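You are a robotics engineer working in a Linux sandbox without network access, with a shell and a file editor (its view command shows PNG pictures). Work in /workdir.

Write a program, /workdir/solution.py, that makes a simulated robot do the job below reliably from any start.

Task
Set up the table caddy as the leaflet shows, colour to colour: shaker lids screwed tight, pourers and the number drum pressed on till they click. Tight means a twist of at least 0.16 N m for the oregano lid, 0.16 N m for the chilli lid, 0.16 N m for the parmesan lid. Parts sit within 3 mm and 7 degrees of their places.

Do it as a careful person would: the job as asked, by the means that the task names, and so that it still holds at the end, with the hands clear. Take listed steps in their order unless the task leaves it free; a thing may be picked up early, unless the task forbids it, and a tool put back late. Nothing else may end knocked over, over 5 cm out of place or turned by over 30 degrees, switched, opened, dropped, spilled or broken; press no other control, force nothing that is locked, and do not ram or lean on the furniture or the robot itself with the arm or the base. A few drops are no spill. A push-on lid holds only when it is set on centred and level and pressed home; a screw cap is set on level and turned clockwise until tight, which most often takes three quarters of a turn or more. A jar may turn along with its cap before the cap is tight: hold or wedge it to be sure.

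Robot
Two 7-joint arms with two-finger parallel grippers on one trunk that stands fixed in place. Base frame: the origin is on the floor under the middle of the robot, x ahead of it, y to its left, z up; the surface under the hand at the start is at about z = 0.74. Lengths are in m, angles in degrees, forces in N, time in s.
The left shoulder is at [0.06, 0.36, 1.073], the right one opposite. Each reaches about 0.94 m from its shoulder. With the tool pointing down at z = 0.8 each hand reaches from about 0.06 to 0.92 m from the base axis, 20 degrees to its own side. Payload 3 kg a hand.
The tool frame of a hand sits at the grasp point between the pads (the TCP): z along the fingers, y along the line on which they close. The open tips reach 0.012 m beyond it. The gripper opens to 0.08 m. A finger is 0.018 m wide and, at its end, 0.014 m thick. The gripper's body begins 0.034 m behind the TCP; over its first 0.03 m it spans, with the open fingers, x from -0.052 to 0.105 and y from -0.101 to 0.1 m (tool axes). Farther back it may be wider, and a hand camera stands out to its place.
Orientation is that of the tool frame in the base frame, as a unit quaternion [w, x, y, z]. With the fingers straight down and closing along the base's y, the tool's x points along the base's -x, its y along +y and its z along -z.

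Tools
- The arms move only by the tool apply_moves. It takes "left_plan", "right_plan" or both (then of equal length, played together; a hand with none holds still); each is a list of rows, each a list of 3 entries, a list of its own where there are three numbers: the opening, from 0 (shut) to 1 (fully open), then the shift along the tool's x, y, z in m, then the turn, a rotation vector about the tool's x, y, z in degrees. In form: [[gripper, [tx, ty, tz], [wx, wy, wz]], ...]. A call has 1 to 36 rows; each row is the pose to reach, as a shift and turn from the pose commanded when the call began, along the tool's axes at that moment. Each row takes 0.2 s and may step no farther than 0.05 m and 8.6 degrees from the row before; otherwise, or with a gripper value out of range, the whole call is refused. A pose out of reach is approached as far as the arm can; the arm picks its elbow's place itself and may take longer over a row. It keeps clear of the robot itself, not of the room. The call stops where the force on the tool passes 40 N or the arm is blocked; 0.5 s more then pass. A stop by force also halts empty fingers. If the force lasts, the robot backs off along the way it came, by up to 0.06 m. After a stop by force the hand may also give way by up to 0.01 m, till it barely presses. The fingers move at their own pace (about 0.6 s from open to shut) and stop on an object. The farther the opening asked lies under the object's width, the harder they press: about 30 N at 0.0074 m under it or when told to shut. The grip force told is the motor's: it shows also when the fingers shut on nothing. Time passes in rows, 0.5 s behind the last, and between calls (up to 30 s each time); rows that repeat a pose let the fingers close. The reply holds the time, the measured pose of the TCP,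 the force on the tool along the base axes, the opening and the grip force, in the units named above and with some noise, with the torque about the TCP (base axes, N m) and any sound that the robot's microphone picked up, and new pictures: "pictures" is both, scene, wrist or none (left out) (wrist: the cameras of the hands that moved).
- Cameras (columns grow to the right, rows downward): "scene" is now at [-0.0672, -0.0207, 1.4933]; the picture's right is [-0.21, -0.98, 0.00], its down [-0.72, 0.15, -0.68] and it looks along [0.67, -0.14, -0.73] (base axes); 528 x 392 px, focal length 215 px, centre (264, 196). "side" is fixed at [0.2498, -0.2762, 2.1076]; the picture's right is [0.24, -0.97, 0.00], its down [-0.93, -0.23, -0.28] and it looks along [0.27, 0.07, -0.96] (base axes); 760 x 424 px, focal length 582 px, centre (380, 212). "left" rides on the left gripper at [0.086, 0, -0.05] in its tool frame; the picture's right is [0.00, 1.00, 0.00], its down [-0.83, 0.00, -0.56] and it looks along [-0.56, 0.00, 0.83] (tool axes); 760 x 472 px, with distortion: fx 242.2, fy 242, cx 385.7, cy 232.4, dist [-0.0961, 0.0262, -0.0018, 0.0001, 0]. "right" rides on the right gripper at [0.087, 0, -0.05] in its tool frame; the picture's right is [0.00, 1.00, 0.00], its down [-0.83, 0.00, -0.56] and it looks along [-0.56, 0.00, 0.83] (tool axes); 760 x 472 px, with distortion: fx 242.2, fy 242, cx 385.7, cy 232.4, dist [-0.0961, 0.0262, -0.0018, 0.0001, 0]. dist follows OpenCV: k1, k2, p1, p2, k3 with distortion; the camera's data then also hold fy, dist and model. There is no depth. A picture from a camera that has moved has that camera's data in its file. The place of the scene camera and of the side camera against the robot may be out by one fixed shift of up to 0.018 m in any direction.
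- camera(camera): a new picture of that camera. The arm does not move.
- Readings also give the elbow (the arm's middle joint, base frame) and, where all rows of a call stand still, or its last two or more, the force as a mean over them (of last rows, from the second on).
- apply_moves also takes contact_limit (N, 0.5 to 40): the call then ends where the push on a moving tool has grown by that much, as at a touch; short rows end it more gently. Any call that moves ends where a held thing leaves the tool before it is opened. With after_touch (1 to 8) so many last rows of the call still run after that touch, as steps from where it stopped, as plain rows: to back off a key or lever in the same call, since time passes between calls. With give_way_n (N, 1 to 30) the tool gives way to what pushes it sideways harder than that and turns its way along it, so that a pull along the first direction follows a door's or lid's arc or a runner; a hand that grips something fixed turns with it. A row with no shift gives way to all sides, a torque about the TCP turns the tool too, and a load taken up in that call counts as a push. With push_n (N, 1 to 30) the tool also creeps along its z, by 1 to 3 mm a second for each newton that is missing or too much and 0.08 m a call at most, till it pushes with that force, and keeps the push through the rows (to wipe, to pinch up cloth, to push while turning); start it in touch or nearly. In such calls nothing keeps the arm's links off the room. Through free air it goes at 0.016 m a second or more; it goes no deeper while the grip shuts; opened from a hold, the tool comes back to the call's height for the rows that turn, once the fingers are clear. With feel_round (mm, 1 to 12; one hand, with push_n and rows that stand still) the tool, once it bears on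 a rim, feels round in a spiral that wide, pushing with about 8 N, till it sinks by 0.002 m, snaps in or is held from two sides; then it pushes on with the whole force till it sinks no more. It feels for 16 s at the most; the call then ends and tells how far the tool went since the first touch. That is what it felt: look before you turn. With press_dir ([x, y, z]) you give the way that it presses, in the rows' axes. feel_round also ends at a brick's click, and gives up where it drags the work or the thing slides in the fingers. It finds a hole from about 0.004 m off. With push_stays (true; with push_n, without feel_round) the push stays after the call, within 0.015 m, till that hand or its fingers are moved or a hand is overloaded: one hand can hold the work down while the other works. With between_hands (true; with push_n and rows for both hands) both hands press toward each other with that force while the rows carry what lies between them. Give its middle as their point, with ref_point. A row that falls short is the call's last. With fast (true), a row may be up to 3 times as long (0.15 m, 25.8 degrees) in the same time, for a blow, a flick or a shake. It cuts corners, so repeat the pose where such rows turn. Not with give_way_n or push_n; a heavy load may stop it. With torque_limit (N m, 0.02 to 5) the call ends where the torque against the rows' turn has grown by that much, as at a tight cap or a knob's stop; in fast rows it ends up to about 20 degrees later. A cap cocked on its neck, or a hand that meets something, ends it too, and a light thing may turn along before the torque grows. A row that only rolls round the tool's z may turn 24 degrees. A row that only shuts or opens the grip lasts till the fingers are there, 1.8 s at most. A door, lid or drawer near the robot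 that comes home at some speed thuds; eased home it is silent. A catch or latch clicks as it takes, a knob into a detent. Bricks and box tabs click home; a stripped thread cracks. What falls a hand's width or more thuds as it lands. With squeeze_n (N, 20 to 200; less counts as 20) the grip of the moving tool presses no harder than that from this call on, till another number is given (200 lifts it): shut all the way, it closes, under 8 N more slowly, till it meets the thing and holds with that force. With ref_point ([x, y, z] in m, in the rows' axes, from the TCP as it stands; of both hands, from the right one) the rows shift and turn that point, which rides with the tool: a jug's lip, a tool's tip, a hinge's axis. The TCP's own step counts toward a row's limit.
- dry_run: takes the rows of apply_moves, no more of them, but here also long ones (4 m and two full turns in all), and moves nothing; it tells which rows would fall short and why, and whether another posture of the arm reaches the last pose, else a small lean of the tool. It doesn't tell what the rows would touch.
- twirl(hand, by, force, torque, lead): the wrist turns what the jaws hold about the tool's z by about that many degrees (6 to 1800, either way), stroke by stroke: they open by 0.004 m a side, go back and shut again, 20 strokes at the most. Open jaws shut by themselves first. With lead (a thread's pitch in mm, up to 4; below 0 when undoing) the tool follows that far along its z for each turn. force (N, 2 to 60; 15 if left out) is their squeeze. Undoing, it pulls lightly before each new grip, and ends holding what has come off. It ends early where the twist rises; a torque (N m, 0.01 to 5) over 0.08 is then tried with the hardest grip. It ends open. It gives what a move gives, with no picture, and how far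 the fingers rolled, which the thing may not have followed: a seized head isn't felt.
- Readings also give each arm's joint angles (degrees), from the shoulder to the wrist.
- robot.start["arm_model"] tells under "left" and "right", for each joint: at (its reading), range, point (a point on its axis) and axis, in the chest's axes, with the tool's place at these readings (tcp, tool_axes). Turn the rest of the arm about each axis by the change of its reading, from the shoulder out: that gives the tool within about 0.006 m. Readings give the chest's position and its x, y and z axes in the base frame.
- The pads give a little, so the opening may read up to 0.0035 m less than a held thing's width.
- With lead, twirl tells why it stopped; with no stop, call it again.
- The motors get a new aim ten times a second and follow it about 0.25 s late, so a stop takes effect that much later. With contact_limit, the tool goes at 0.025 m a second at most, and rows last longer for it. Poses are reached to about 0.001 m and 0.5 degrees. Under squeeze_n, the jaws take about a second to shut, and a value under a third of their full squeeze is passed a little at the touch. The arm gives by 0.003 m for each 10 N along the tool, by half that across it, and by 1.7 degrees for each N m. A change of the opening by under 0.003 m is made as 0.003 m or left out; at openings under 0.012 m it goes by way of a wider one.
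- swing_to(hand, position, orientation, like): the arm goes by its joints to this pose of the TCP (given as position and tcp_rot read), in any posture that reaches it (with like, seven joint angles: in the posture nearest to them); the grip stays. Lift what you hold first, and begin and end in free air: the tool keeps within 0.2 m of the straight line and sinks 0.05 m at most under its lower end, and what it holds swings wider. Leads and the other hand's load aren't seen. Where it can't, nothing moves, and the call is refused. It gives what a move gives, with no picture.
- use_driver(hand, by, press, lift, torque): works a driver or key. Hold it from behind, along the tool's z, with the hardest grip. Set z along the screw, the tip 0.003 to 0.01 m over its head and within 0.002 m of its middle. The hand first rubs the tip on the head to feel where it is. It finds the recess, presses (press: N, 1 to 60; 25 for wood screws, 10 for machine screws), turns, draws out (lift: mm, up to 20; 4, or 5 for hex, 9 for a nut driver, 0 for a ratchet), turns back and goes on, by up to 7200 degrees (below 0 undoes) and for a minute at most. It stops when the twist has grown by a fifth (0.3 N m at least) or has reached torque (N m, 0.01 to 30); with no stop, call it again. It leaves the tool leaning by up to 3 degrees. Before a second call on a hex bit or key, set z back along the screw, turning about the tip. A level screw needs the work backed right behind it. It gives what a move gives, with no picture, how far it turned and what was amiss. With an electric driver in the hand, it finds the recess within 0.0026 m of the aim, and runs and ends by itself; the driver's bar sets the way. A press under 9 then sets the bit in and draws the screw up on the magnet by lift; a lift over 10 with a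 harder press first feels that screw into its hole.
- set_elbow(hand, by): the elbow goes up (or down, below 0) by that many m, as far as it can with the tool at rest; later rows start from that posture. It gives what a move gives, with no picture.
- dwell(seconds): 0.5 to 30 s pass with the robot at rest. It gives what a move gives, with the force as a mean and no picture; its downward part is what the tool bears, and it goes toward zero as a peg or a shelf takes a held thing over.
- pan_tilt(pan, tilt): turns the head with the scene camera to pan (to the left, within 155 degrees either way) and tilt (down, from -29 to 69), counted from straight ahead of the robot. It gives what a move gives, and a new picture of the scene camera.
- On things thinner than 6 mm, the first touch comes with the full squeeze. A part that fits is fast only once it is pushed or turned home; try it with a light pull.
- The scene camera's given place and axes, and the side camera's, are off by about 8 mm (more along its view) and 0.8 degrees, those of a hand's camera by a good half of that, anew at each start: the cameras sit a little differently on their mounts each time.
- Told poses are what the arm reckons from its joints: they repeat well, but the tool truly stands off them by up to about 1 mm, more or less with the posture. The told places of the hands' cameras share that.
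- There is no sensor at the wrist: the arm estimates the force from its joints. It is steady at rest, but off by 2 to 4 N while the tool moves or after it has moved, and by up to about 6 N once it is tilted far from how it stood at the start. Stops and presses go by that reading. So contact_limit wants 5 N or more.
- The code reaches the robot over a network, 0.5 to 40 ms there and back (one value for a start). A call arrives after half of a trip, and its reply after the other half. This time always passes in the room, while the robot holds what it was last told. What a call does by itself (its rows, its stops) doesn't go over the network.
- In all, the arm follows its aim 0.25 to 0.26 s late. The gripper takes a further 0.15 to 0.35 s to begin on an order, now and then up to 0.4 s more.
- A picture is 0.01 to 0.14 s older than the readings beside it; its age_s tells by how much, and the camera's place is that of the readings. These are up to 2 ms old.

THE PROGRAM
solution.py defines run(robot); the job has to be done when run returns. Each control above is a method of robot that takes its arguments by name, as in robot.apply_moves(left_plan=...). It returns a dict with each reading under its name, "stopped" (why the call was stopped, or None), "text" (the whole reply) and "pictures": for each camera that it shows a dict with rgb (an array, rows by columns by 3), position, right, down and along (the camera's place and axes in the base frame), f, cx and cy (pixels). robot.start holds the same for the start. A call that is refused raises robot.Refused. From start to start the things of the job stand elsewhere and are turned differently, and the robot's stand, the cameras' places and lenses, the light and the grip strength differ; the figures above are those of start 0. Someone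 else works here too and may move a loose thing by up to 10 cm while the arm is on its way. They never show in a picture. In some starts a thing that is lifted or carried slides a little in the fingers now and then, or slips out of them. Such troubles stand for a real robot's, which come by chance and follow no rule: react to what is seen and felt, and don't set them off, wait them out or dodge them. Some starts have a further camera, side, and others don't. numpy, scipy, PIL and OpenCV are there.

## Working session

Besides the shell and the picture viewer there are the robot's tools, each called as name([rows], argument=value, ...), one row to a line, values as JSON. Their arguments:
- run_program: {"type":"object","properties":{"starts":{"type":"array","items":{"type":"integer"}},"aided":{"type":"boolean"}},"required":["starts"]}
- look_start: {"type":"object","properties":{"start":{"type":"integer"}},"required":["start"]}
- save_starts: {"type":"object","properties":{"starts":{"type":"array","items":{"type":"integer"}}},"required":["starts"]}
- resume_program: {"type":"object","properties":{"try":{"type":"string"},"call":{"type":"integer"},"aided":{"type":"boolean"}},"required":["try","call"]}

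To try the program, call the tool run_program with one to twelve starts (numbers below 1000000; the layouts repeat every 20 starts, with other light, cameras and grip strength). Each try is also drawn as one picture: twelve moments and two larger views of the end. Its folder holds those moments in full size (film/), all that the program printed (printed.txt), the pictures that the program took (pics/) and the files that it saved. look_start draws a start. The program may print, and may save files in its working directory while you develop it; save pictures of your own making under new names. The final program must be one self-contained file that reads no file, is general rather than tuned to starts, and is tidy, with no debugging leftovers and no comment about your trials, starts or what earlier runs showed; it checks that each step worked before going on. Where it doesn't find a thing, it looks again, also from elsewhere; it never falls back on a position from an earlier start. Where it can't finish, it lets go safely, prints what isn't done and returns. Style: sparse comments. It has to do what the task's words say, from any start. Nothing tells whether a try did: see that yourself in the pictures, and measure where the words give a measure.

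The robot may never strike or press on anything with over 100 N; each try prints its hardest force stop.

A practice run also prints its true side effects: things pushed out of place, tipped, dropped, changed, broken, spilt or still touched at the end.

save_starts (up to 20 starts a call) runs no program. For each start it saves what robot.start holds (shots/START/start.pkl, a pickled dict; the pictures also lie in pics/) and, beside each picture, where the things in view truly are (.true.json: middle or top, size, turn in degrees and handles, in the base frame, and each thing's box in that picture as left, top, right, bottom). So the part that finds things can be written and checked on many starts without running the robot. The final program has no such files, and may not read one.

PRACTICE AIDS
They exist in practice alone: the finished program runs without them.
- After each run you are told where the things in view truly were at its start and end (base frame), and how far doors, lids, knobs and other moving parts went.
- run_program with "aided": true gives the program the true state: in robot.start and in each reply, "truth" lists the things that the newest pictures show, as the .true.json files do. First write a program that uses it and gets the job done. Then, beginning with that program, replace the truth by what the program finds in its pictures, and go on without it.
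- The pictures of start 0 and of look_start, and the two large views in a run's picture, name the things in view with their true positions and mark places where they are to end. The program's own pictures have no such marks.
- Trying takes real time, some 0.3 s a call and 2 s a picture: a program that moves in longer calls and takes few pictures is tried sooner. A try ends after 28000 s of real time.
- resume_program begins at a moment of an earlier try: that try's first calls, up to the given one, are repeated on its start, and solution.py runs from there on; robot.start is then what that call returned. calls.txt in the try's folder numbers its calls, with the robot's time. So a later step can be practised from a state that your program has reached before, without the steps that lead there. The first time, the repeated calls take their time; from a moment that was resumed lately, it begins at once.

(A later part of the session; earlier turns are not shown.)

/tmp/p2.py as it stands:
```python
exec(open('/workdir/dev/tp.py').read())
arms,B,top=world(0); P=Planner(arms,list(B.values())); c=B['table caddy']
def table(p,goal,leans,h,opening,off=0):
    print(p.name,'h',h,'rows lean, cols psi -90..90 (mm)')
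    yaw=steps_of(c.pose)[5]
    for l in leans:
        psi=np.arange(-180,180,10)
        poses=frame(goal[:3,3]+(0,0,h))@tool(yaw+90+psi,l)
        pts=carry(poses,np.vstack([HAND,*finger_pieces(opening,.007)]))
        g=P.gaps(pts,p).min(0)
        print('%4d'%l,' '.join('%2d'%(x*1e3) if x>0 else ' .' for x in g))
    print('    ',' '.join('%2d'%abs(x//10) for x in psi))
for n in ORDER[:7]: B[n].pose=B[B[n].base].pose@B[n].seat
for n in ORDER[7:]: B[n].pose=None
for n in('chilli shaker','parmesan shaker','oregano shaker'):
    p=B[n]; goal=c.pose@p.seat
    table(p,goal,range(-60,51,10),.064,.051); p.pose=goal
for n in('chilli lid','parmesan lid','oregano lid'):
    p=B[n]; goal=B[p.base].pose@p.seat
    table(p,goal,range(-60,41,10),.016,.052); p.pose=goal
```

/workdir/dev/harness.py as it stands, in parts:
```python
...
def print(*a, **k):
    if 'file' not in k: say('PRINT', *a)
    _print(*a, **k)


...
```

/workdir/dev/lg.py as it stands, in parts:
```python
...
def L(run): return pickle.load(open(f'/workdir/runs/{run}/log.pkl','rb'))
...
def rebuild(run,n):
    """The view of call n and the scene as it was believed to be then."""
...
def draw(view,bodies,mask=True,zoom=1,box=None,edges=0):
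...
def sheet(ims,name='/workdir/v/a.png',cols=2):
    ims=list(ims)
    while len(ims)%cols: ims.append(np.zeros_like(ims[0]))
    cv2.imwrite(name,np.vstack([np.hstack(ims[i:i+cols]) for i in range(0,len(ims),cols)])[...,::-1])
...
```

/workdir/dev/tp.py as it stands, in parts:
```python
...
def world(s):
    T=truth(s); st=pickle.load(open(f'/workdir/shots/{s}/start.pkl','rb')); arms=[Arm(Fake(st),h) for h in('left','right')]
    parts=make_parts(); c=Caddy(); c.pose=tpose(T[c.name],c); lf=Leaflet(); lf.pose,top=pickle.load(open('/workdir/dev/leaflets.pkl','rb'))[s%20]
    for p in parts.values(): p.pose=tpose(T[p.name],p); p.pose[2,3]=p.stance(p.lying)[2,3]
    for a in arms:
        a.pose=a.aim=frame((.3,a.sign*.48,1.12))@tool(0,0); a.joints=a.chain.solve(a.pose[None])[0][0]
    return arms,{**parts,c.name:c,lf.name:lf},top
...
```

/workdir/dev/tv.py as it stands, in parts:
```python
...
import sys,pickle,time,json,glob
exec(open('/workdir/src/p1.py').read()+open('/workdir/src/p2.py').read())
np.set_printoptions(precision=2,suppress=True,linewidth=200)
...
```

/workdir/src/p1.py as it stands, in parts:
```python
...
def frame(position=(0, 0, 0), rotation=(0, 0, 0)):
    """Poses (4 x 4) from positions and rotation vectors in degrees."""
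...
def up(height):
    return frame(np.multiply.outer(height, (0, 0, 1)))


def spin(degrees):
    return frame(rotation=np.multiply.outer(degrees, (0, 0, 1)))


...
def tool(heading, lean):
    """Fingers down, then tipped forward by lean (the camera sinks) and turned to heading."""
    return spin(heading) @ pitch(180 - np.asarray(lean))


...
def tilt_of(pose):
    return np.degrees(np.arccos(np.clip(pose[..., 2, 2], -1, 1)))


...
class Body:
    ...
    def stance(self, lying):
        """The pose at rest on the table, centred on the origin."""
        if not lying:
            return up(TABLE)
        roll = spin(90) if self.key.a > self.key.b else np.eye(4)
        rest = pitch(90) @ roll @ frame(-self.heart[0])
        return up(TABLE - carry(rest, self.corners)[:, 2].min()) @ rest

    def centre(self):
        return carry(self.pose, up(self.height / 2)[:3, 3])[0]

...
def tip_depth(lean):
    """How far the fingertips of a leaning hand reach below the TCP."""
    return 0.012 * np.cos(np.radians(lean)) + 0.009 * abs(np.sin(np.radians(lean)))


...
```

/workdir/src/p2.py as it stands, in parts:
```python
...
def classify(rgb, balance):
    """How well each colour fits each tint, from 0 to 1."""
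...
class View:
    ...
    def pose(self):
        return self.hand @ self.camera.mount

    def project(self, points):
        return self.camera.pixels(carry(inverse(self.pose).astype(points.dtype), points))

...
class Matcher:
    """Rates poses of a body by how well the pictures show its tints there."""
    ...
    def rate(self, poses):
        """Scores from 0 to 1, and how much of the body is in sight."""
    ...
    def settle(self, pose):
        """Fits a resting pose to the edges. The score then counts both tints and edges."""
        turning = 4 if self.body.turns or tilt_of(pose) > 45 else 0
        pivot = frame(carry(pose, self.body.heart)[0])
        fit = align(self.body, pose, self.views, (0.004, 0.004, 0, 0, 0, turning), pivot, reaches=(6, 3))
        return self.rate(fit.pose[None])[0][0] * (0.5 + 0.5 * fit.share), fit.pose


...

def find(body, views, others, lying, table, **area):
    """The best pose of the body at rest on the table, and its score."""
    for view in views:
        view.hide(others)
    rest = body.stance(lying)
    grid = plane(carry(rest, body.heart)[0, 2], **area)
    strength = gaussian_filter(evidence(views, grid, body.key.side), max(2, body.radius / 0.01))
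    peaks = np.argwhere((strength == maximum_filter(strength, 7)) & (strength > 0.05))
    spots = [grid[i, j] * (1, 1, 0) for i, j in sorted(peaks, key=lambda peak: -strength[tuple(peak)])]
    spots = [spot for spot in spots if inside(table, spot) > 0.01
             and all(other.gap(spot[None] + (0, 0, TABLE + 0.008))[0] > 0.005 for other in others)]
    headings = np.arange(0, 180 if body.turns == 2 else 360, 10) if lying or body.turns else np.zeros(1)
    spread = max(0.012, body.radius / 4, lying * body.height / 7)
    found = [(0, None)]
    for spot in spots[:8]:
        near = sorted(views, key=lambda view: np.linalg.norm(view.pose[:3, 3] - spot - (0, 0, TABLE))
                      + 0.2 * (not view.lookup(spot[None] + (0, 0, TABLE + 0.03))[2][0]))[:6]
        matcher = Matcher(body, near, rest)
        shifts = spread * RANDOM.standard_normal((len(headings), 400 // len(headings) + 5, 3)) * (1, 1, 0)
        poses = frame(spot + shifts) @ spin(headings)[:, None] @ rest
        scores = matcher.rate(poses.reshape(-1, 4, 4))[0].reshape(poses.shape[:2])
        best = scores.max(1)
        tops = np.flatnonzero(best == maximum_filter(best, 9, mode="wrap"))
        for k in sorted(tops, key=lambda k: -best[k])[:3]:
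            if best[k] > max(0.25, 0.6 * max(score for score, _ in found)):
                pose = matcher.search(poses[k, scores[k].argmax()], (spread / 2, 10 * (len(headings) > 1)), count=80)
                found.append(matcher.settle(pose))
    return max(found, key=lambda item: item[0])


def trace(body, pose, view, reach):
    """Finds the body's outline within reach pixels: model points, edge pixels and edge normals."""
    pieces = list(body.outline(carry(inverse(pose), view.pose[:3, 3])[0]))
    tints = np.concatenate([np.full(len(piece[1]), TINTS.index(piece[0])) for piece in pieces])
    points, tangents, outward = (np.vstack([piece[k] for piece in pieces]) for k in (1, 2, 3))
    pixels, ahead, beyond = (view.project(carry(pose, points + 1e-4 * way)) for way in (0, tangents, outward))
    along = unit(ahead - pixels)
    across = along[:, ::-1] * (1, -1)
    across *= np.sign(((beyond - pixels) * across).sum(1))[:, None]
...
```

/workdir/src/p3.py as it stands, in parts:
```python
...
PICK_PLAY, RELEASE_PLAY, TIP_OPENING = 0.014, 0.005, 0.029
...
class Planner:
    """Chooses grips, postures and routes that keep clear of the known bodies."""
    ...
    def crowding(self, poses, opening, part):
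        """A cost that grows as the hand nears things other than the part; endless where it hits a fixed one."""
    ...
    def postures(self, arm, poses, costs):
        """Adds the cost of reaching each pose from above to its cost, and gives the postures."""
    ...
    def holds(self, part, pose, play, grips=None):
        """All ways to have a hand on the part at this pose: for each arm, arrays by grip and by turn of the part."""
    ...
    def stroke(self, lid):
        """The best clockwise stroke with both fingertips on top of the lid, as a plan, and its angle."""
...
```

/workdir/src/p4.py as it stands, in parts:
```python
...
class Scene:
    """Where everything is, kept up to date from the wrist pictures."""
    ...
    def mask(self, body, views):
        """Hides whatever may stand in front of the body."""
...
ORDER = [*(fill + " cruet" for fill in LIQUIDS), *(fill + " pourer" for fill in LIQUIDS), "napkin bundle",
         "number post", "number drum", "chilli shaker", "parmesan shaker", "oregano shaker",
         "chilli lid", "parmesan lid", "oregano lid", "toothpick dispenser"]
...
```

```bash
cd /workdir && python3 dev/lg.py 015_start2 1 211 leaflet | grep "leaflet" | uniq; python3 dev/mock.py $(seq 0 19) 2>&1 | cut -c1-200 | uniq
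```

```text
        leaflet [0.953, -0.063, 0.873] yaw -94.0 tilt 0
        leaflet [0.958, -0.065, 0.873] yaw -95.0 tilt 0
        leaflet [0.962, -0.065, 0.873] yaw -95.0 tilt 0
        leaflet [0.964, -0.066, 0.873] yaw -96.0 tilt 0
        leaflet [1.014, -0.063, 0.873] yaw -97.0 tilt 0
0 missing [] 528s calls 320 pics 73 picks 14 worst (0.005799999926239252, 'chilli lid', 'oregano shaker') cpu 6
1 missing [] 532s calls 331 pics 77 picks 15 worst (0.005799999926239252, 'napkin bundle', 'oil pourer') cpu 7
2 missing [] 545s calls 335 pics 77 picks 15 worst (0.005799999926239252, 'napkin bundle', 'oil pourer') cpu 8
3 missing [] 529s calls 324 pics 73 picks 14 worst (0.0013000000035390258, 'napkin bundle', 'vinegar pourer') cpu 6
4 missing [] 540s calls 326 pics 73 picks 14 worst (0.00430000014603138, 'oil pourer', 'parmesan shaker') cpu 7
5 missing [] 523s calls 320 pics 73 picks 14 worst (0.003599999938160181, 'parmesan shaker', 'chilli shaker') cpu 9
6 missing [] 529s calls 326 pics 73 picks 14 worst (0.004699999932199717, 'chilli lid', 'oregano shaker') cpu 6
7 missing [] 520s calls 320 pics 73 picks 14 worst (0.005799999926239252, 'napkin bundle', 'vinegar pourer') cpu 8
oregano shaker: no clear route
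8 missing ['oregano shaker', 'oregano lid'] 461s calls 292 pics 66 picks 21 worst (0.0, 'vinegar pourer', 'table caddy') cpu 15
9 missing [] 538s calls 328 pics 73 picks 14 worst (0.002400000113993883, 'chilli lid', 'number drum') cpu 6
10 missing [] 531s calls 327 pics 77 picks 15 worst (0.0013000000035390258, 'napkin bundle', 'vinegar pourer') cpu 7
  unreachable row parmesan lid [  12.   65.   20.   33.   -3.   97. -132.]
  unreachable row parmesan lid [  12.   65.   19.   33.   -3.   97. -132.]
  unreachable row parmesan lid [  12.   65.   19.   33.   -2.   97. -133.]
  unreachable row parmesan lid [  12.   65.   18.   33.   -2.   97. -133.]
  unreachable row parmesan lid [  12.   65.   18.   33.   -1.   97. -133.]
  unreachable row parmesan lid [  12.   64.   18.   33.   -1.   98. -133.]
  unreachable row parmesan lid [  13.   64.   17.   33.   -1.   98. -133.]
  unreachable row parmesan lid [  13.   65.   17.   33.   -1.   97. -133.]
  unreachable row parmesan lid [  13.   64.   17.   33.   -1.   98. -133.]
  unreachable row parmesan lid [  13.   64.   16.   33.   -0.   98. -133.]
  unreachable row parmesan lid [  13.   65.   17.   33.   -0.   97. -133.]
  unreachable row parmesan lid [  13.   64.   16.   33.   -0.   98. -133.]
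  unreachable row parmesan lid [  13.   64.   16.   33.    0.   98. -133.]
  unreachable row parmesan lid [  13.   64.   16.   33.   -0.   97. -133.]
  unreachable row parmesan lid [  13.   64.   16.   33.   -0.   98. -133.]
  unreachable row parmesan lid [  13.   64.   16.   33.    0.   98. -133.]
  unreachable row parmesan lid [  13.   65.   16.   33.   -0.   97. -133.]
  unreachable row parmesan lid [  13.   64.   16.   33.    0.   98. -133.]
  unreachable row parmesan lid [  13.   63.   16.   33.    0.   98. -133.]
  unreachable row parmesan lid [  13.   64.   16.   33.   -0.   97. -133.]
  unreachable row parmesan lid [  13.   64.   16.   33.    0.   98. -133.]
  unreachable row parmesan lid [  13.   63.   16.   33.    0.   98. -133.]
  unreachable row parmesan lid [  13.   64.   16.   33.   -0.   98. -133.]
  unreachable row parmesan lid [  13.   64.   16.   33.    0.   98. -133.]
  unreachable row parmesan lid [  13.   63.   16.   33.    0.   99. -133.]
  unreachable row parmesan lid [  13.   64.   16.   33.   -0.   98. -133.]
  unreachable row parmesan lid [  13.   64.   16.   33.    0.   98. -133.]
  unreachable row parmesan lid [  13.   63.   16.   33.    0.   98. -133.]
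  unreachable row parmesan lid [  13.   63.   16.   33.    0.   99. -133.]
  unreachable row parmesan lid [  13.   64.   16.   33.   -0.   98. -133.]
  unreachable row parmesan lid [  13.   64.   16.   33.    0.   98. -133.]
  unreachable row parmesan lid [  13.   63.   16.   33.    0.   98. -133.]
  unreachable row parmesan lid [  13.   62.   16.   33.    0.   99. -133.]
  unreachable row parmesan lid [  13.   63.   16.   33.    0.   98. -133.]
  unreachable row parmesan lid [  13.   63.   16.   33.    0.   99. -133.]
  unreachable row parmesan lid [  13.   62.   16.   33.    0.   99. -133.]
  unreachable row parmesan lid [  13.   63.   16.   33.    0.   98. -133.]
  unreachable row parmesan lid [  13.   63.   16.   33.    0.   99. -133.]
  unreachable row parmesan lid [  13.   62.   16.   33.    0.   99. -133.]
  unreachable row parmesan lid [  13.   63.   16.   33.    0.   99. -133.]
  unreachable row parmesan lid [  13.   62.   16.   33.    0.   99. -133.]
  unreachable row parmesan lid [  13.   62.   16.   33.    0.  100. -133.]
  unreachable row parmesan lid [  13.   63.   16.   33.    0.   99. -133.]
  unreachable row parmesan lid [  13.   62.   16.   33.    0.   99. -133.]
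  unreachable row parmesan lid [  13.   62.   16.   33.    0.  100. -132.]
  unreachable row parmesan lid [  13.   63.   16.   33.    0.   99. -133.]
  unreachable row parmesan lid [  13.   62.   16.   33.    0.   99. -133.]
  unreachable row parmesan lid [  13.   62.   16.   33.    0.  100. -133.]
  unreachable row parmesan lid [  13.   61.   16.   33.    0.  100. -132.]
  unreachable row parmesan lid [  13.   62.   16.   33.    0.   99. -133.]
  unreachable row parmesan lid [  13.   62.   16.   33.    0.  100. -133.]
  unreachable row parmesan lid [  13.   61.   16.   33.    0.  100. -132.]
  unreachable row parmesan lid [  13.   62.   16.   33.    0.   99. -133.]
  unreachable row parmesan lid [  13.   62.   16.   33.    0.  100. -133.]
  unreachable row parmesan lid [  13.   61.   16.   33.    0.  100. -132.]
  unreachable row parmesan lid [  13.   62.   16.   33.    0.   99. -133.]
  unreachable row parmesan lid [  13.   61.   16.   33.    0.  100. -132.]
  unreachable row parmesan lid [  13.   62.   16.   33.    0.  100. -132.]
  unreachable row parmesan lid [  13.   61.   16.   33.    0.  100. -132.]
  unreachable row parmesan lid [  13.   60.   16.   33.    0.  101. -132.]
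11 missing ['chilli shaker', 'chilli lid'] 747s calls 515 pics 102 picks 22 worst (0.005799999926239252, 'napkin bundle', 'oil pourer') cpu 23
12 missing [] 545s calls 331 pics 73 picks 14 worst (-0.0005000000237487257, 'parmesan shaker', 'chilli shaker') cpu 8
vinegar cruet: no clear route
13 missing ['vinegar cruet', 'vinegar pourer'] 493s calls 297 pics 67 picks 21 worst (0.008899999782443047, 'parmesan lid', 'chilli lid') cpu 14
14 missing [] 533s calls 325 pics 73 picks 14 worst (0.0032999999821186066, 'parmesan shaker', 'chilli shaker') cpu 6
15 missing [] 550s calls 338 pics 77 picks 15 worst (0.0032999999821186066, 'parmesan shaker', 'chilli shaker') cpu 9
parmesan shaker: no way to take it to its place
16 missing ['chilli shaker', 'parmesan shaker', 'chilli lid', 'parmesan lid'] 511s calls 344 pics 95 picks 21 worst (0.005799999926239252, 'napkin bundle', 'vinegar pourer') cpu 22
17 missing [] 547s calls 331 pics 73 picks 14 worst (0.0013000000035390258, 'napkin bundle', 'vinegar pourer') cpu 7
18 missing [] 539s calls 329 pics 77 picks 15 worst (0.005799999926239252, 'napkin bundle', 'oil pourer') cpu 9
19 missing [] 517s calls 314 pics 73 picks 14 worst (0.005799999926239252, 'napkin bundle', 'oil pourer') cpu 6
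```

```bash
cd /workdir && cat > /tmp/feas.py <<'E'
exec(open('/workdir/dev/tp.py').read()); exec(open('/workdir/src/p4.py').read())
def feas(s,shift=(0,0),turn=0):
    arms,B,top=world(s); P=Planner(arms,B); c=B['table caddy']; c.pose=frame((*shift,0))@c.pose@spin(turn)
    for n in ORDER: B[n].pose=None
    out=''
    for n in ORDER:
        p=B[n]; goal=B[p.base].pose@p.seat
        if p.kind not in('cruet',):
            h=P.holds(p,goal,RELEASE_PLAY); out+=' '+''.join(w[:2] for w in n.split())+' %.0f'%min(h[a][0].min() for a in arms)
        p.pose=goal; p.placed=True
        if p.kind=='lid':
            try: pl,ang=P.stroke(p); out+=f'/{ang}'
            except Trouble: out+='/--'
    return out,c
if len(sys.argv)==1:
  for s in range(20):
    o,c=feas(s); print(s,c.pose[:2,3],'%4.0f'%np.degrees(np.arctan2(c.pose[1,0],c.pose[0,0])),o,flush=True)
else:
  for s in map(int,sys.argv[1:]):
    for sh in ((-.02,0),(-.045,0),(-.03,.03),(-.03,-.03)):
        for t in(-25,0,25): print(s,sh,t,feas(s,sh,t)[0],flush=True)
E
python3 /tmp/feas.py; python3 /tmp/feas.py 11 16 | sed 's/oipo.*nudr/../'
```

```text
0 [ 0.584 -0.183]  -99  oipo 0 vipo 0 nabu 5 nupo 0 nudr 0 chsh 0 pash 1 orsh 0 chli 1/80 pali 1/80 orli 0/90 todi 0
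1 [ 0.691 -0.016]  -94  oipo 0 vipo 0 nabu 5 nupo 0 nudr 0 chsh 0 pash 0 orsh 0 chli 1/80 pali 1/75 orli 0/80 todi 0
2 [ 0.596 -0.037]  111  oipo 0 vipo 0 nabu 5 nupo 0 nudr 0 chsh 0 pash 0 orsh 0 chli 1/70 pali 1/70 orli 0/80 todi 0
3 [0.694 0.   ]  -87  oipo 0 vipo 0 nabu 5 nupo 0 nudr 0 chsh 0 pash 0 orsh 0 chli 1/80 pali 1/80 orli 0/85 todi 0
4 [ 0.589 -0.005]   93  oipo 0 vipo 0 nabu 5 nupo 0 nudr 0 chsh 0 pash 0 orsh 0 chli 1/70 pali 1/65 orli 0/85 todi 0
5 [ 0.6 -0.1]  -90  oipo 0 vipo 0 nabu 5 nupo 0 nudr 0 chsh 0 pash 1 orsh 0 chli 1/65 pali 1/80 orli 0/85 todi 0
6 [ 0.577 -0.11 ]  -96  oipo 0 vipo 0 nabu 5 nupo 0 nudr 0 chsh 0 pash 1 orsh 0 chli 1/65 pali 1/80 orli 0/85 todi 0
7 [ 0.666 -0.04 ]  -90  oipo 0 vipo 0 nabu 5 nupo 0 nudr 0 chsh 0 pash 0 orsh 0 chli 1/75 pali 1/80 orli 0/90 todi 0
8 [ 0.55 -0.05]  -90  oipo 0 vipo 0 nabu 5 nupo 0 nudr 0 chsh 0 pash 1 orsh 0 chli 1/60 pali 1/65 orli 0/90 todi 0
9 [0.674 0.044] -178  oipo 0 vipo 0 nabu 5 nupo 0 nudr 0 chsh 0 pash 0 orsh 0 chli 1/75 pali 1/70 orli 0/65 todi 0
10 [0.661 0.035] -107  oipo 0 vipo 0 nabu 5 nupo 0 nudr 0 chsh 0 pash 0 orsh 0 chli 1/85 pali 1/65 orli 0/85 todi 0
11 [0.701 0.047]   85  oipo 0 vipo 0 nabu 5 nupo 0 nudr 0 chsh 4 pash 3 orsh 0 chli 4/-- pali 2/15 orli 0/65 todi 0
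12 [0.55 0.05]  -90  oipo 0 vipo 0 nabu 5 nupo 0 nudr 0 chsh 0 pash 1 orsh 0 chli 1/70 pali 1/60 orli 0/90 todi 0
13 [ 0.595 -0.018] -163  oipo 0 vipo 0 nabu 5 nupo 0 nudr 0 chsh 0 pash 1 orsh 0 chli 1/75 pali 1/85 orli 0/90 todi 0
14 [ 0.558 -0.152]  -91  oipo 0 vipo 0 nabu 5 nupo 0 nudr 0 chsh 0 pash 0 orsh 0 chli 1/65 pali 1/80 orli 0/85 todi 0
15 [ 0.586 -0.061]  -78  oipo 0 vipo 0 nabu 5 nupo 0 nudr 0 chsh 0 pash 0 orsh 0 chli 1/65 pali 1/80 orli 0/80 todi 0
16 [ 0.717 -0.052]   87  oipo 0 vipo 0 nabu 5 nupo 0 nudr 0 chsh 3 pash inf orsh 0 chli 1/15 pali 6/-- orli 0/65 todi 0
17 [ 0.567 -0.004]  -89  oipo 0 vipo 0 nabu 5 nupo 0 nudr 0 chsh 0 pash 1 orsh 0 chli 1/70 pali 1/65 orli 0/90 todi 0
18 [ 0.593 -0.097]   85  oipo 0 vipo 0 nabu 5 nupo 0 nudr 0 chsh 0 pash 0 orsh 0 chli 1/80 pali 1/80 orli 0/90 todi 0
19 [ 0.538 -0.02 ]    9  oipo 0 vipo 0 nabu 5 nupo 0 nudr 0 chsh 0 pash 0 orsh 0 chli 1/75 pali 1/75 orli 0/85 todi 0
11 (-0.02, 0) -25  .. 0 chsh 0 pash 6 orsh 0 chli 1/60 pali 4/15 orli 0/80 todi 1
11 (-0.02, 0) 0  .. 0 chsh 1 pash 1 orsh 0 chli 1/15 pali 1/40 orli 0/75 todi 0
11 (-0.02, 0) 25  .. 0 chsh 2 pash 0 orsh 1 chli 3/20 pali 1/65 orli 0/60 todi 0
11 (-0.045, 0) -25  .. 0 chsh 0 pash 3 orsh 0 chli 1/55 pali 2/70 orli 0/90 todi 0
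11 (-0.045, 0) 0  .. 0 chsh 0 pash 0 orsh 0 chli 1/40 pali 1/65 orli 0/70 todi 0
11 (-0.045, 0) 25  .. 0 chsh 1 pash 0 orsh 0 chli 1/45 pali 1/65 orli 0/65 todi 0
11 (-0.03, 0.03) -25  .. 0 chsh 0 pash 3 orsh 0 chli 1/65 pali 3/30 orli 0/80 todi 0
11 (-0.03, 0.03) 0  .. 0 chsh 1 pash 0 orsh 0 chli 1/25 pali 1/65 orli 0/65 todi 0
11 (-0.03, 0.03) 25  .. 0 chsh 1 pash 0 orsh 1 chli 2/45 pali 1/65 orli 0/60 todi 0
11 (-0.03, -0.03) -25  .. 0 chsh 0 pash 4 orsh 0 chli 1/55 pali 3/20 orli 0/90 todi 1
11 (-0.03, -0.03) 0  .. 0 chsh 0 pash 1 orsh 0 chli 1/40 pali 1/35 orli 0/70 todi 0
11 (-0.03, -0.03) 25  .. 0 chsh 2 pash 0 orsh 0 chli 3/20 pali 1/65 orli 0/65 todi 0
16 (-0.02, 0) -25  .. 0 chsh 0 pash 4 orsh 0 chli 1/65 pali 4/15 orli 0/80 todi inf
16 (-0.02, 0) 0  .. 0 chsh 0 pash inf orsh 0 chli 1/40 pali 6/15 orli 0/75 todi 0
16 (-0.02, 0) 25  .. 0 chsh inf pash 0 orsh 0 chli 6/15 pali 1/30 orli 0/70 todi 0
16 (-0.045, 0) -25  .. 0 chsh 0 pash 4 orsh 0 chli 1/70 pali 3/40 orli 0/90 todi 3
16 (-0.045, 0) 0  .. 0 chsh 0 pash 4 orsh 0 chli 1/65 pali 2/15 orli 0/75 todi 0
16 (-0.045, 0) 25  .. 0 chsh 2 pash 0 orsh 0 chli 3/20 pali 1/55 orli 0/65 todi 0
16 (-0.03, 0.03) -25  .. 0 chsh 0 pash 4 orsh 0 chli 1/55 pali 4/15 orli 0/85 todi 3
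16 (-0.03, 0.03) 0  .. 0 chsh 0 pash 4 orsh 0 chli 1/30 pali 4/15 orli 0/75 todi 0
16 (-0.03, 0.03) 25  .. 0 chsh 4 pash 0 orsh 0 chli 5/15 pali 1/55 orli 0/70 todi 0
16 (-0.03, -0.03) -25  .. 0 chsh 0 pash 4 orsh 0 chli 1/65 pali 3/35 orli 0/90 todi 4
16 (-0.03, -0.03) 0  .. 0 chsh 0 pash 5 orsh 0 chli 1/65 pali 5/15 orli 0/75 todi 0
16 (-0.03, -0.03) 25  .. 0 chsh 3 pash 0 orsh 0 chli 3/15 pali 1/30 orli 0/70 todi 0
```

```bash
cd /workdir && cat > /tmp/feas2.py <<'E'
exec(open('/workdir/dev/tp.py').read()); exec(open('/workdir/src/p4.py').read())
def show(s,shift,turn,name):
    arms,B,top=world(s); P=Planner(arms,B); c=B['table caddy']; c.pose=frame((*shift,0))@c.pose@spin(turn)
    print(s,'leaflet',B['leaflet'].pose[:2,3],'caddy',c.pose[:2,3])
    for n in ORDER: B[n].pose=None
    for n in ORDER:
        p=B[n]; p.pose=B[p.base].pose@p.seat; p.placed=True
        if n==name: break
    H=np.arange(180,-180,-5)
    for lean in (-40,-30,-20,-10,0,10,20,30,38,45):
        poses=up(p.height+tip_depth(lean))@frame(p.pose[:3,3])@tool(H,lean)
        cr=P.crowding(up(-.004)@poses,TIP_OPENING,p); lf=B['leaflet'].pose; B['leaflet'].pose=None; cr2=P.crowding(up(-.004)@poses,TIP_OPENING,p); B['leaflet'].pose=lf
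        r=[np.isfinite(P.postures(a,poses,np.zeros(len(H)))[0]) for a in arms]
        print('%4d'%lean,''.join('#' if not np.isfinite(b) else 'l' if not np.isfinite(a) else '.LRB'[x+2*y] for a,b,x,y in zip(cr,cr2,*r)))
show(16,(0,0),0,'parmesan lid'); show(16,(-.045,0),0,'parmesan lid'); show(11,(0,0),0,'chilli lid')
E
python3 /tmp/feas2.py
```

```text
16 leaflet [1.021 0.028] caddy [ 0.717 -0.052]
 -40 ##########################....................##########################
 -30 #################L####################.......###########################
 -20 ##################LL##################.....#############################
 -10 ####################LL###############....###############################
   0 ######################.##############..###################.#############
  10 ##...###################################################LL##############
  20 .......###############################################LL########........
  30 .........############################################L#########.........
  38 ..........####################################################..........
  45 ...........###################################################..........
16 leaflet [1.021 0.028] caddy [ 0.672 -0.052]
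 -40 ##########################L..................R##########################
 -30 #################B####################.....RR###########################
 -20 ##################BB##################.RRRR#############################
 -10 ####################BB###############BBBB###############################
   0 ######################.##############..###################.#############
  10 ##BBB###################################################BB##############
  20 ...RRRR###############################################BB########LL......
  30 .......RR############################################B#########L........
  38 .........R####################################################L.........
  45 ..........R###################################################..........
11 leaflet [ 1.041 -0.016] caddy [0.701 0.047]
 -40 #############################...................########################
 -30 ##############################.......####################B##############
 -20 ###############################......##################B################
 -10 #################################LL..################B##################
   0 ###################################...#################################.
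  10 #################B###################################################LL.
  20 ..........R########B###############################################.....
  30 ...........R#########B############################################......
  38 ............R####################################################.......
  45 ............R###################################################........
```

```bash
cd /workdir && cat > /tmp/v1.py <<'E'
exec(open('/workdir/dev/lg.py').read())
ims=[]
for run,n,name in (('015_start2',120,'napkin bundle'),('015_start2',151,'number post'),('015_start17',174,'number post'),('015_start17',169,'number drum')):
    v,sc,k=rebuild(run,n); b=sc.parts[name]
    sc.mask(b,[v]); ims.append(draw(v,[b],edges=6)); m=Matcher(b,[v],b.stance(tilt_of(b.pose)>45)); print(m.settle(b.pose)[0],m.rate(b.pose[None]))
sheet(ims)
E
python3 /tmp/v1.py
```

```text
0.32442263 (array([0.649], dtype=float32), array([0.048], dtype=float32))
0.38473418 (array([0.633], dtype=float32), array([0.112], dtype=float32))
0.17901938 (array([0.23], dtype=float32), array([0.214], dtype=float32))
0.61546296 (array([0.923], dtype=float32), array([0.358], dtype=float32))
```

View /workdir/v/a.png

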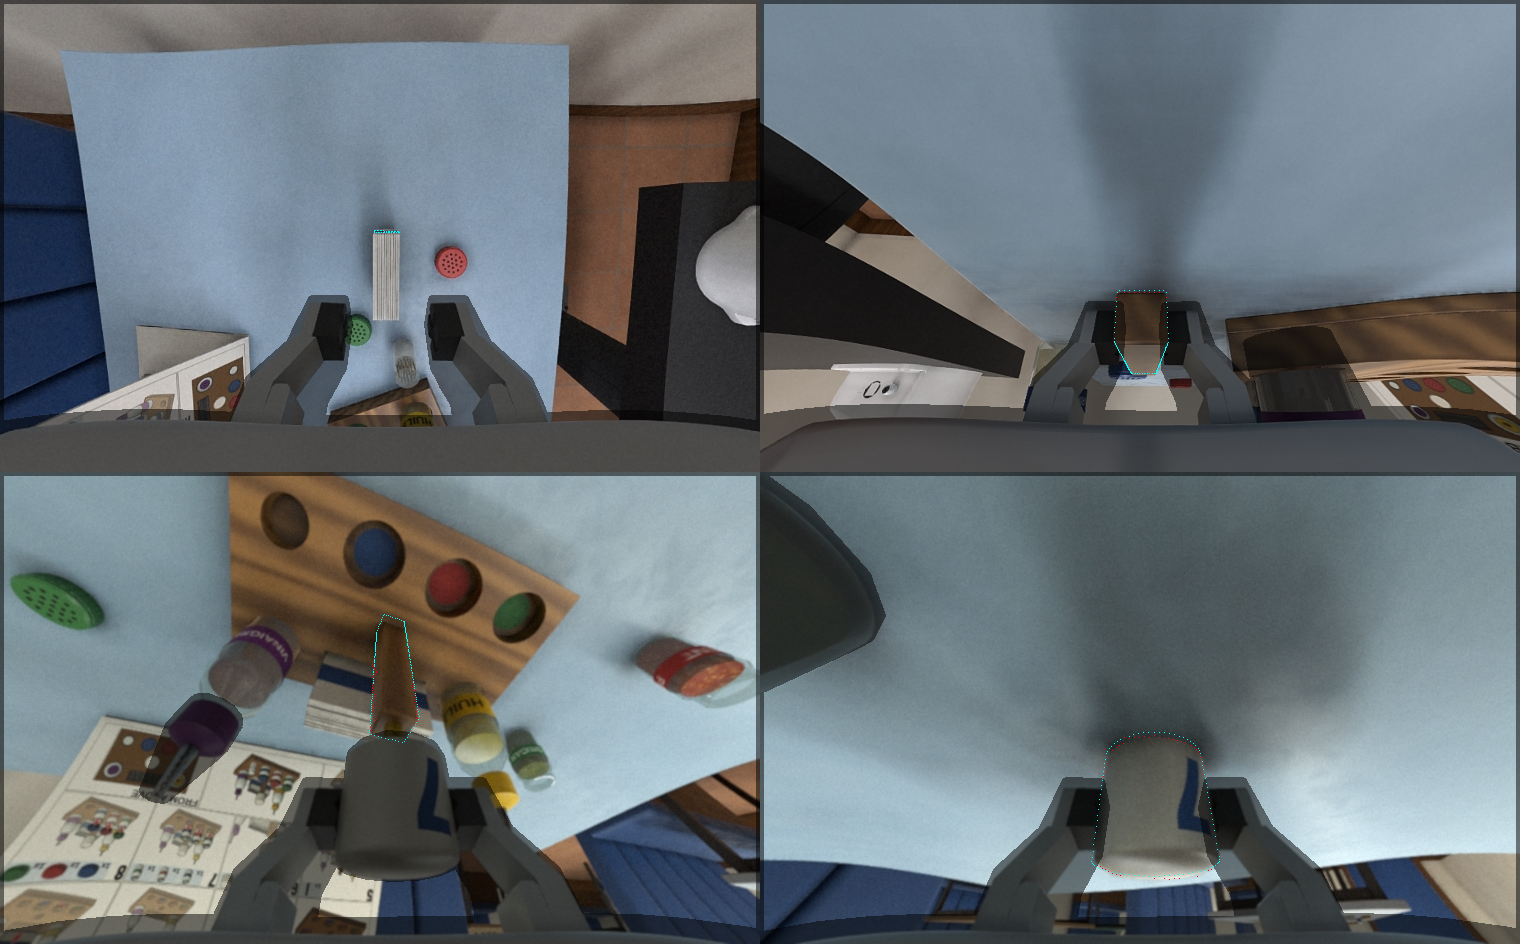

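```bash
cd /workdir && cat >> dev/lg.py <<'E'
def survey_views(run):
    looks=[k for k in L(run)['looks'] if k['phase']=='']; cams={}; views=[]
    later=L(run)['looks'][len(looks):]
    for k in looks:
        v,sc,_=rebuild(run,k['n']); h=k['side']
        if h not in cams:
            last=[x for x in L(run)['looks'] if x['side']==h][-1]; cam=cams[h]=v.camera; cam.mount=last['mount'].copy(); cam.balance=last['balance']
            cube=np.stack(np.meshgrid(*[np.arange(64)*4+1.5]*3,indexing='ij'),-1).reshape(-1,3); cam.palette=(255*classify(cube,cam.balance)).astype(np.uint8)
        v.camera=cams[h]; views.append(v)
    sc=Scene(); k=later[0]; sc.table=k['table']; sc.caddy.pose=k['poses']['table caddy']; sc.leaflet.pose=k['poses']['leaflet']
    return views,sc,looks[-1]['truth']
E
cat > /tmp/v2.py <<'E'
exec(open('/workdir/dev/lg.py').read())
import re
src=open('/workdir/src/p2.py').read(); src=src[src.index('def find('):src.index('def trace(')].replace('return max(found, key=lambda item: item[0])','return sorted(found[1:],key=lambda i:-i[0])'); exec(src)
for run in sys.argv[1:]:
    views,sc,T=survey_views(run); print(run)
    for p in sc.parts.values():
        out=''
        for s,pose in find(p,views,[sc.caddy,sc.leaflet],p.lying,sc.table)[:4]:
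            p.pose=pose; c=p.centre(); k=min(T,key=lambda k:np.linalg.norm(c[:2]-T[k]['centre'][:2])); out+=f" | {s:.2f} {'OK' if k==p.name else k} {np.linalg.norm(c[:2]-T[k]['centre'][:2])*1e3:.0f}"
        p.pose=None; print(f'  {p.name:20s}',out)
E
python3 /tmp/v2.py 014_start7 015_start2 014_start17
```

```text
014_start7
  napkin bundle         | 0.88 OK 4 | 0.27 parmesan lid 35
  oregano lid           | 0.73 OK 1
  chilli lid            | 0.24 chilli shaker 7
  parmesan lid          | 0.74 OK 2 | 0.25 napkin bundle 26
  oil cruet             | 0.72 OK 1 | 0.25 oil pourer 22 | 0.23 oil pourer 22
  vinegar cruet         | 0.72 OK 2 | 0.23 vinegar pourer 11
  oregano shaker        | 0.47 OK 3 | 0.36 oregano lid 15
  chilli shaker         | 0.49 chilli lid 4 | 0.44 OK 2
  parmesan shaker       | 0.59 OK 1 | 0.52 napkin bundle 26 | 0.48 leaflet 360 | 0.47 oregano shaker 376
  oil pourer            | 0.59 OK 2 | 0.43 oil cruet 3 | 0.38 OK 28 | 0.37 oil cruet 10
  vinegar pourer        | 0.54 OK 2 | 0.44 vinegar cruet 6 | 0.37 vinegar cruet 12 | 0.36 vinegar cruet 21
  number post           | 0.28 OK 69 | 0.27 table caddy 68 | 0.19 oil pourer 50 | 0.16 chilli shaker 55
  number drum           | 0.68 OK 1 | 0.56 toothpick dispenser 6 | 0.45 napkin bundle 31 | 0.42 vinegar cruet 2
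  toothpick dispenser   | 0.75 OK 1 | 0.51 napkin bundle 37 | 0.49 parmesan shaker 4 | 0.48 number drum 8
015_start2
  napkin bundle         | 0.89 OK 2
  oregano lid           | 0.58 OK 1 | 0.21 oregano shaker 5
  chilli lid            | 0.72 OK 1 | 0.27 chilli shaker 12
  parmesan lid          | 0.84 OK 0
  oil cruet             | 0.86 OK 1
  vinegar cruet         | 0.71 OK 1 | 0.23 vinegar pourer 28
  oregano shaker        | 0.61 OK 1 | 0.37 oregano lid 6
  chilli shaker         | 0.57 OK 0 | 0.37 chilli lid 12
  parmesan shaker       | 0.60 OK 1 | 0.51 parmesan lid 1 | 0.50 napkin bundle 27 | 0.39 vinegar pourer 415
  oil pourer            | 0.71 OK 0 | 0.47 OK 21 | 0.46 OK 20 | 0.46 oil cruet 4
  vinegar pourer        | 0.62 OK 1 | 0.41 vinegar cruet 6 | 0.40 OK 26 | 0.39 OK 25
  number post           | 0.55 OK 79 | 0.25 OK 72
  number drum           | 0.64 OK 1 | 0.52 toothpick dispenser 8 | 0.46 napkin bundle 31 | 0.38 vinegar cruet 3
  toothpick dispenser   | 0.79 OK 0 | 0.48 napkin bundle 34 | 0.47 number drum 6 | 0.47 parmesan shaker 4
014_start17
  napkin bundle         | 0.98 OK 1
  oregano lid           | 0.82 OK 2
  chilli lid            | 0.81 OK 1
  parmesan lid          | 0.84 OK 0
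  oil cruet             | 0.85 OK 1
  vinegar cruet         | 0.72 OK 1 | 0.69 OK 1 | 0.21 vinegar pourer 14
  oregano shaker        | 0.60 OK 1 | 0.43 oregano lid 17
  chilli shaker         | 0.62 OK 2 | 0.43 chilli lid 8
  parmesan shaker       | 0.52 parmesan lid 1 | 0.48 napkin bundle 28 | 0.47 leaflet 363 | 0.47 leaflet 322
  oil pourer            | 0.63 OK 2 | 0.53 OK 12 | 0.50 OK 20 | 0.46 oil cruet 6
  vinegar pourer        | 0.63 OK 1 | 0.39 vinegar cruet 5 | 0.37 OK 25 | 0.35 vinegar cruet 13
  number post           | 0.25 OK 78
  number drum           | 0.79 OK 0 | 0.54 toothpick dispenser 7 | 0.47 napkin bundle 30 | 0.34 vinegar cruet 1
  toothpick dispenser   | 0.80 OK 1 | 0.51 number drum 5 | 0.51 napkin bundle 36 | 0.43 napkin bundle 10
```

```bash
cd /workdir && cat > /tmp/v3.py <<'E'
exec(open('/workdir/dev/lg.py').read())
ims=[]
for run,name in (('014_start7','chilli lid'),('015_start2','number post'),('014_start17','number post')):
    views,sc,T=survey_views(run); p=sc.parts[name]; s,p.pose=find(p,views,[sc.caddy,sc.leaflet],p.lying,sc.table); c=np.array(T[name]['centre']); print(run,s,p.centre(),c)
    row=[]
    for v in views:
        u=v.project(c[None])[0].astype(int)
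        if 0<u[0]<760 and 0<u[1]<472:
            x0=int(np.clip(u[0]-80,0,600)); y0=int(np.clip(u[1]-80,0,312)); row.append(draw(v,[p],box=(x0,y0,x0+160,y0+160)))
    ims+=(row+[np.zeros_like(row[0])]*14)[:14]
sheet(ims,cols=7)
E
python3 /tmp/v3.py
```

```text
014_start7 0.21257284 [0.586 0.235 0.748] [0.413 0.024 0.748]
015_start2 0.5488537 [0.428 0.022 0.75 ] [0.428 0.022 0.75 ]
014_start17 0.42185584 [0.397 0.049 0.75 ] [0.395 0.049 0.75 ]
```

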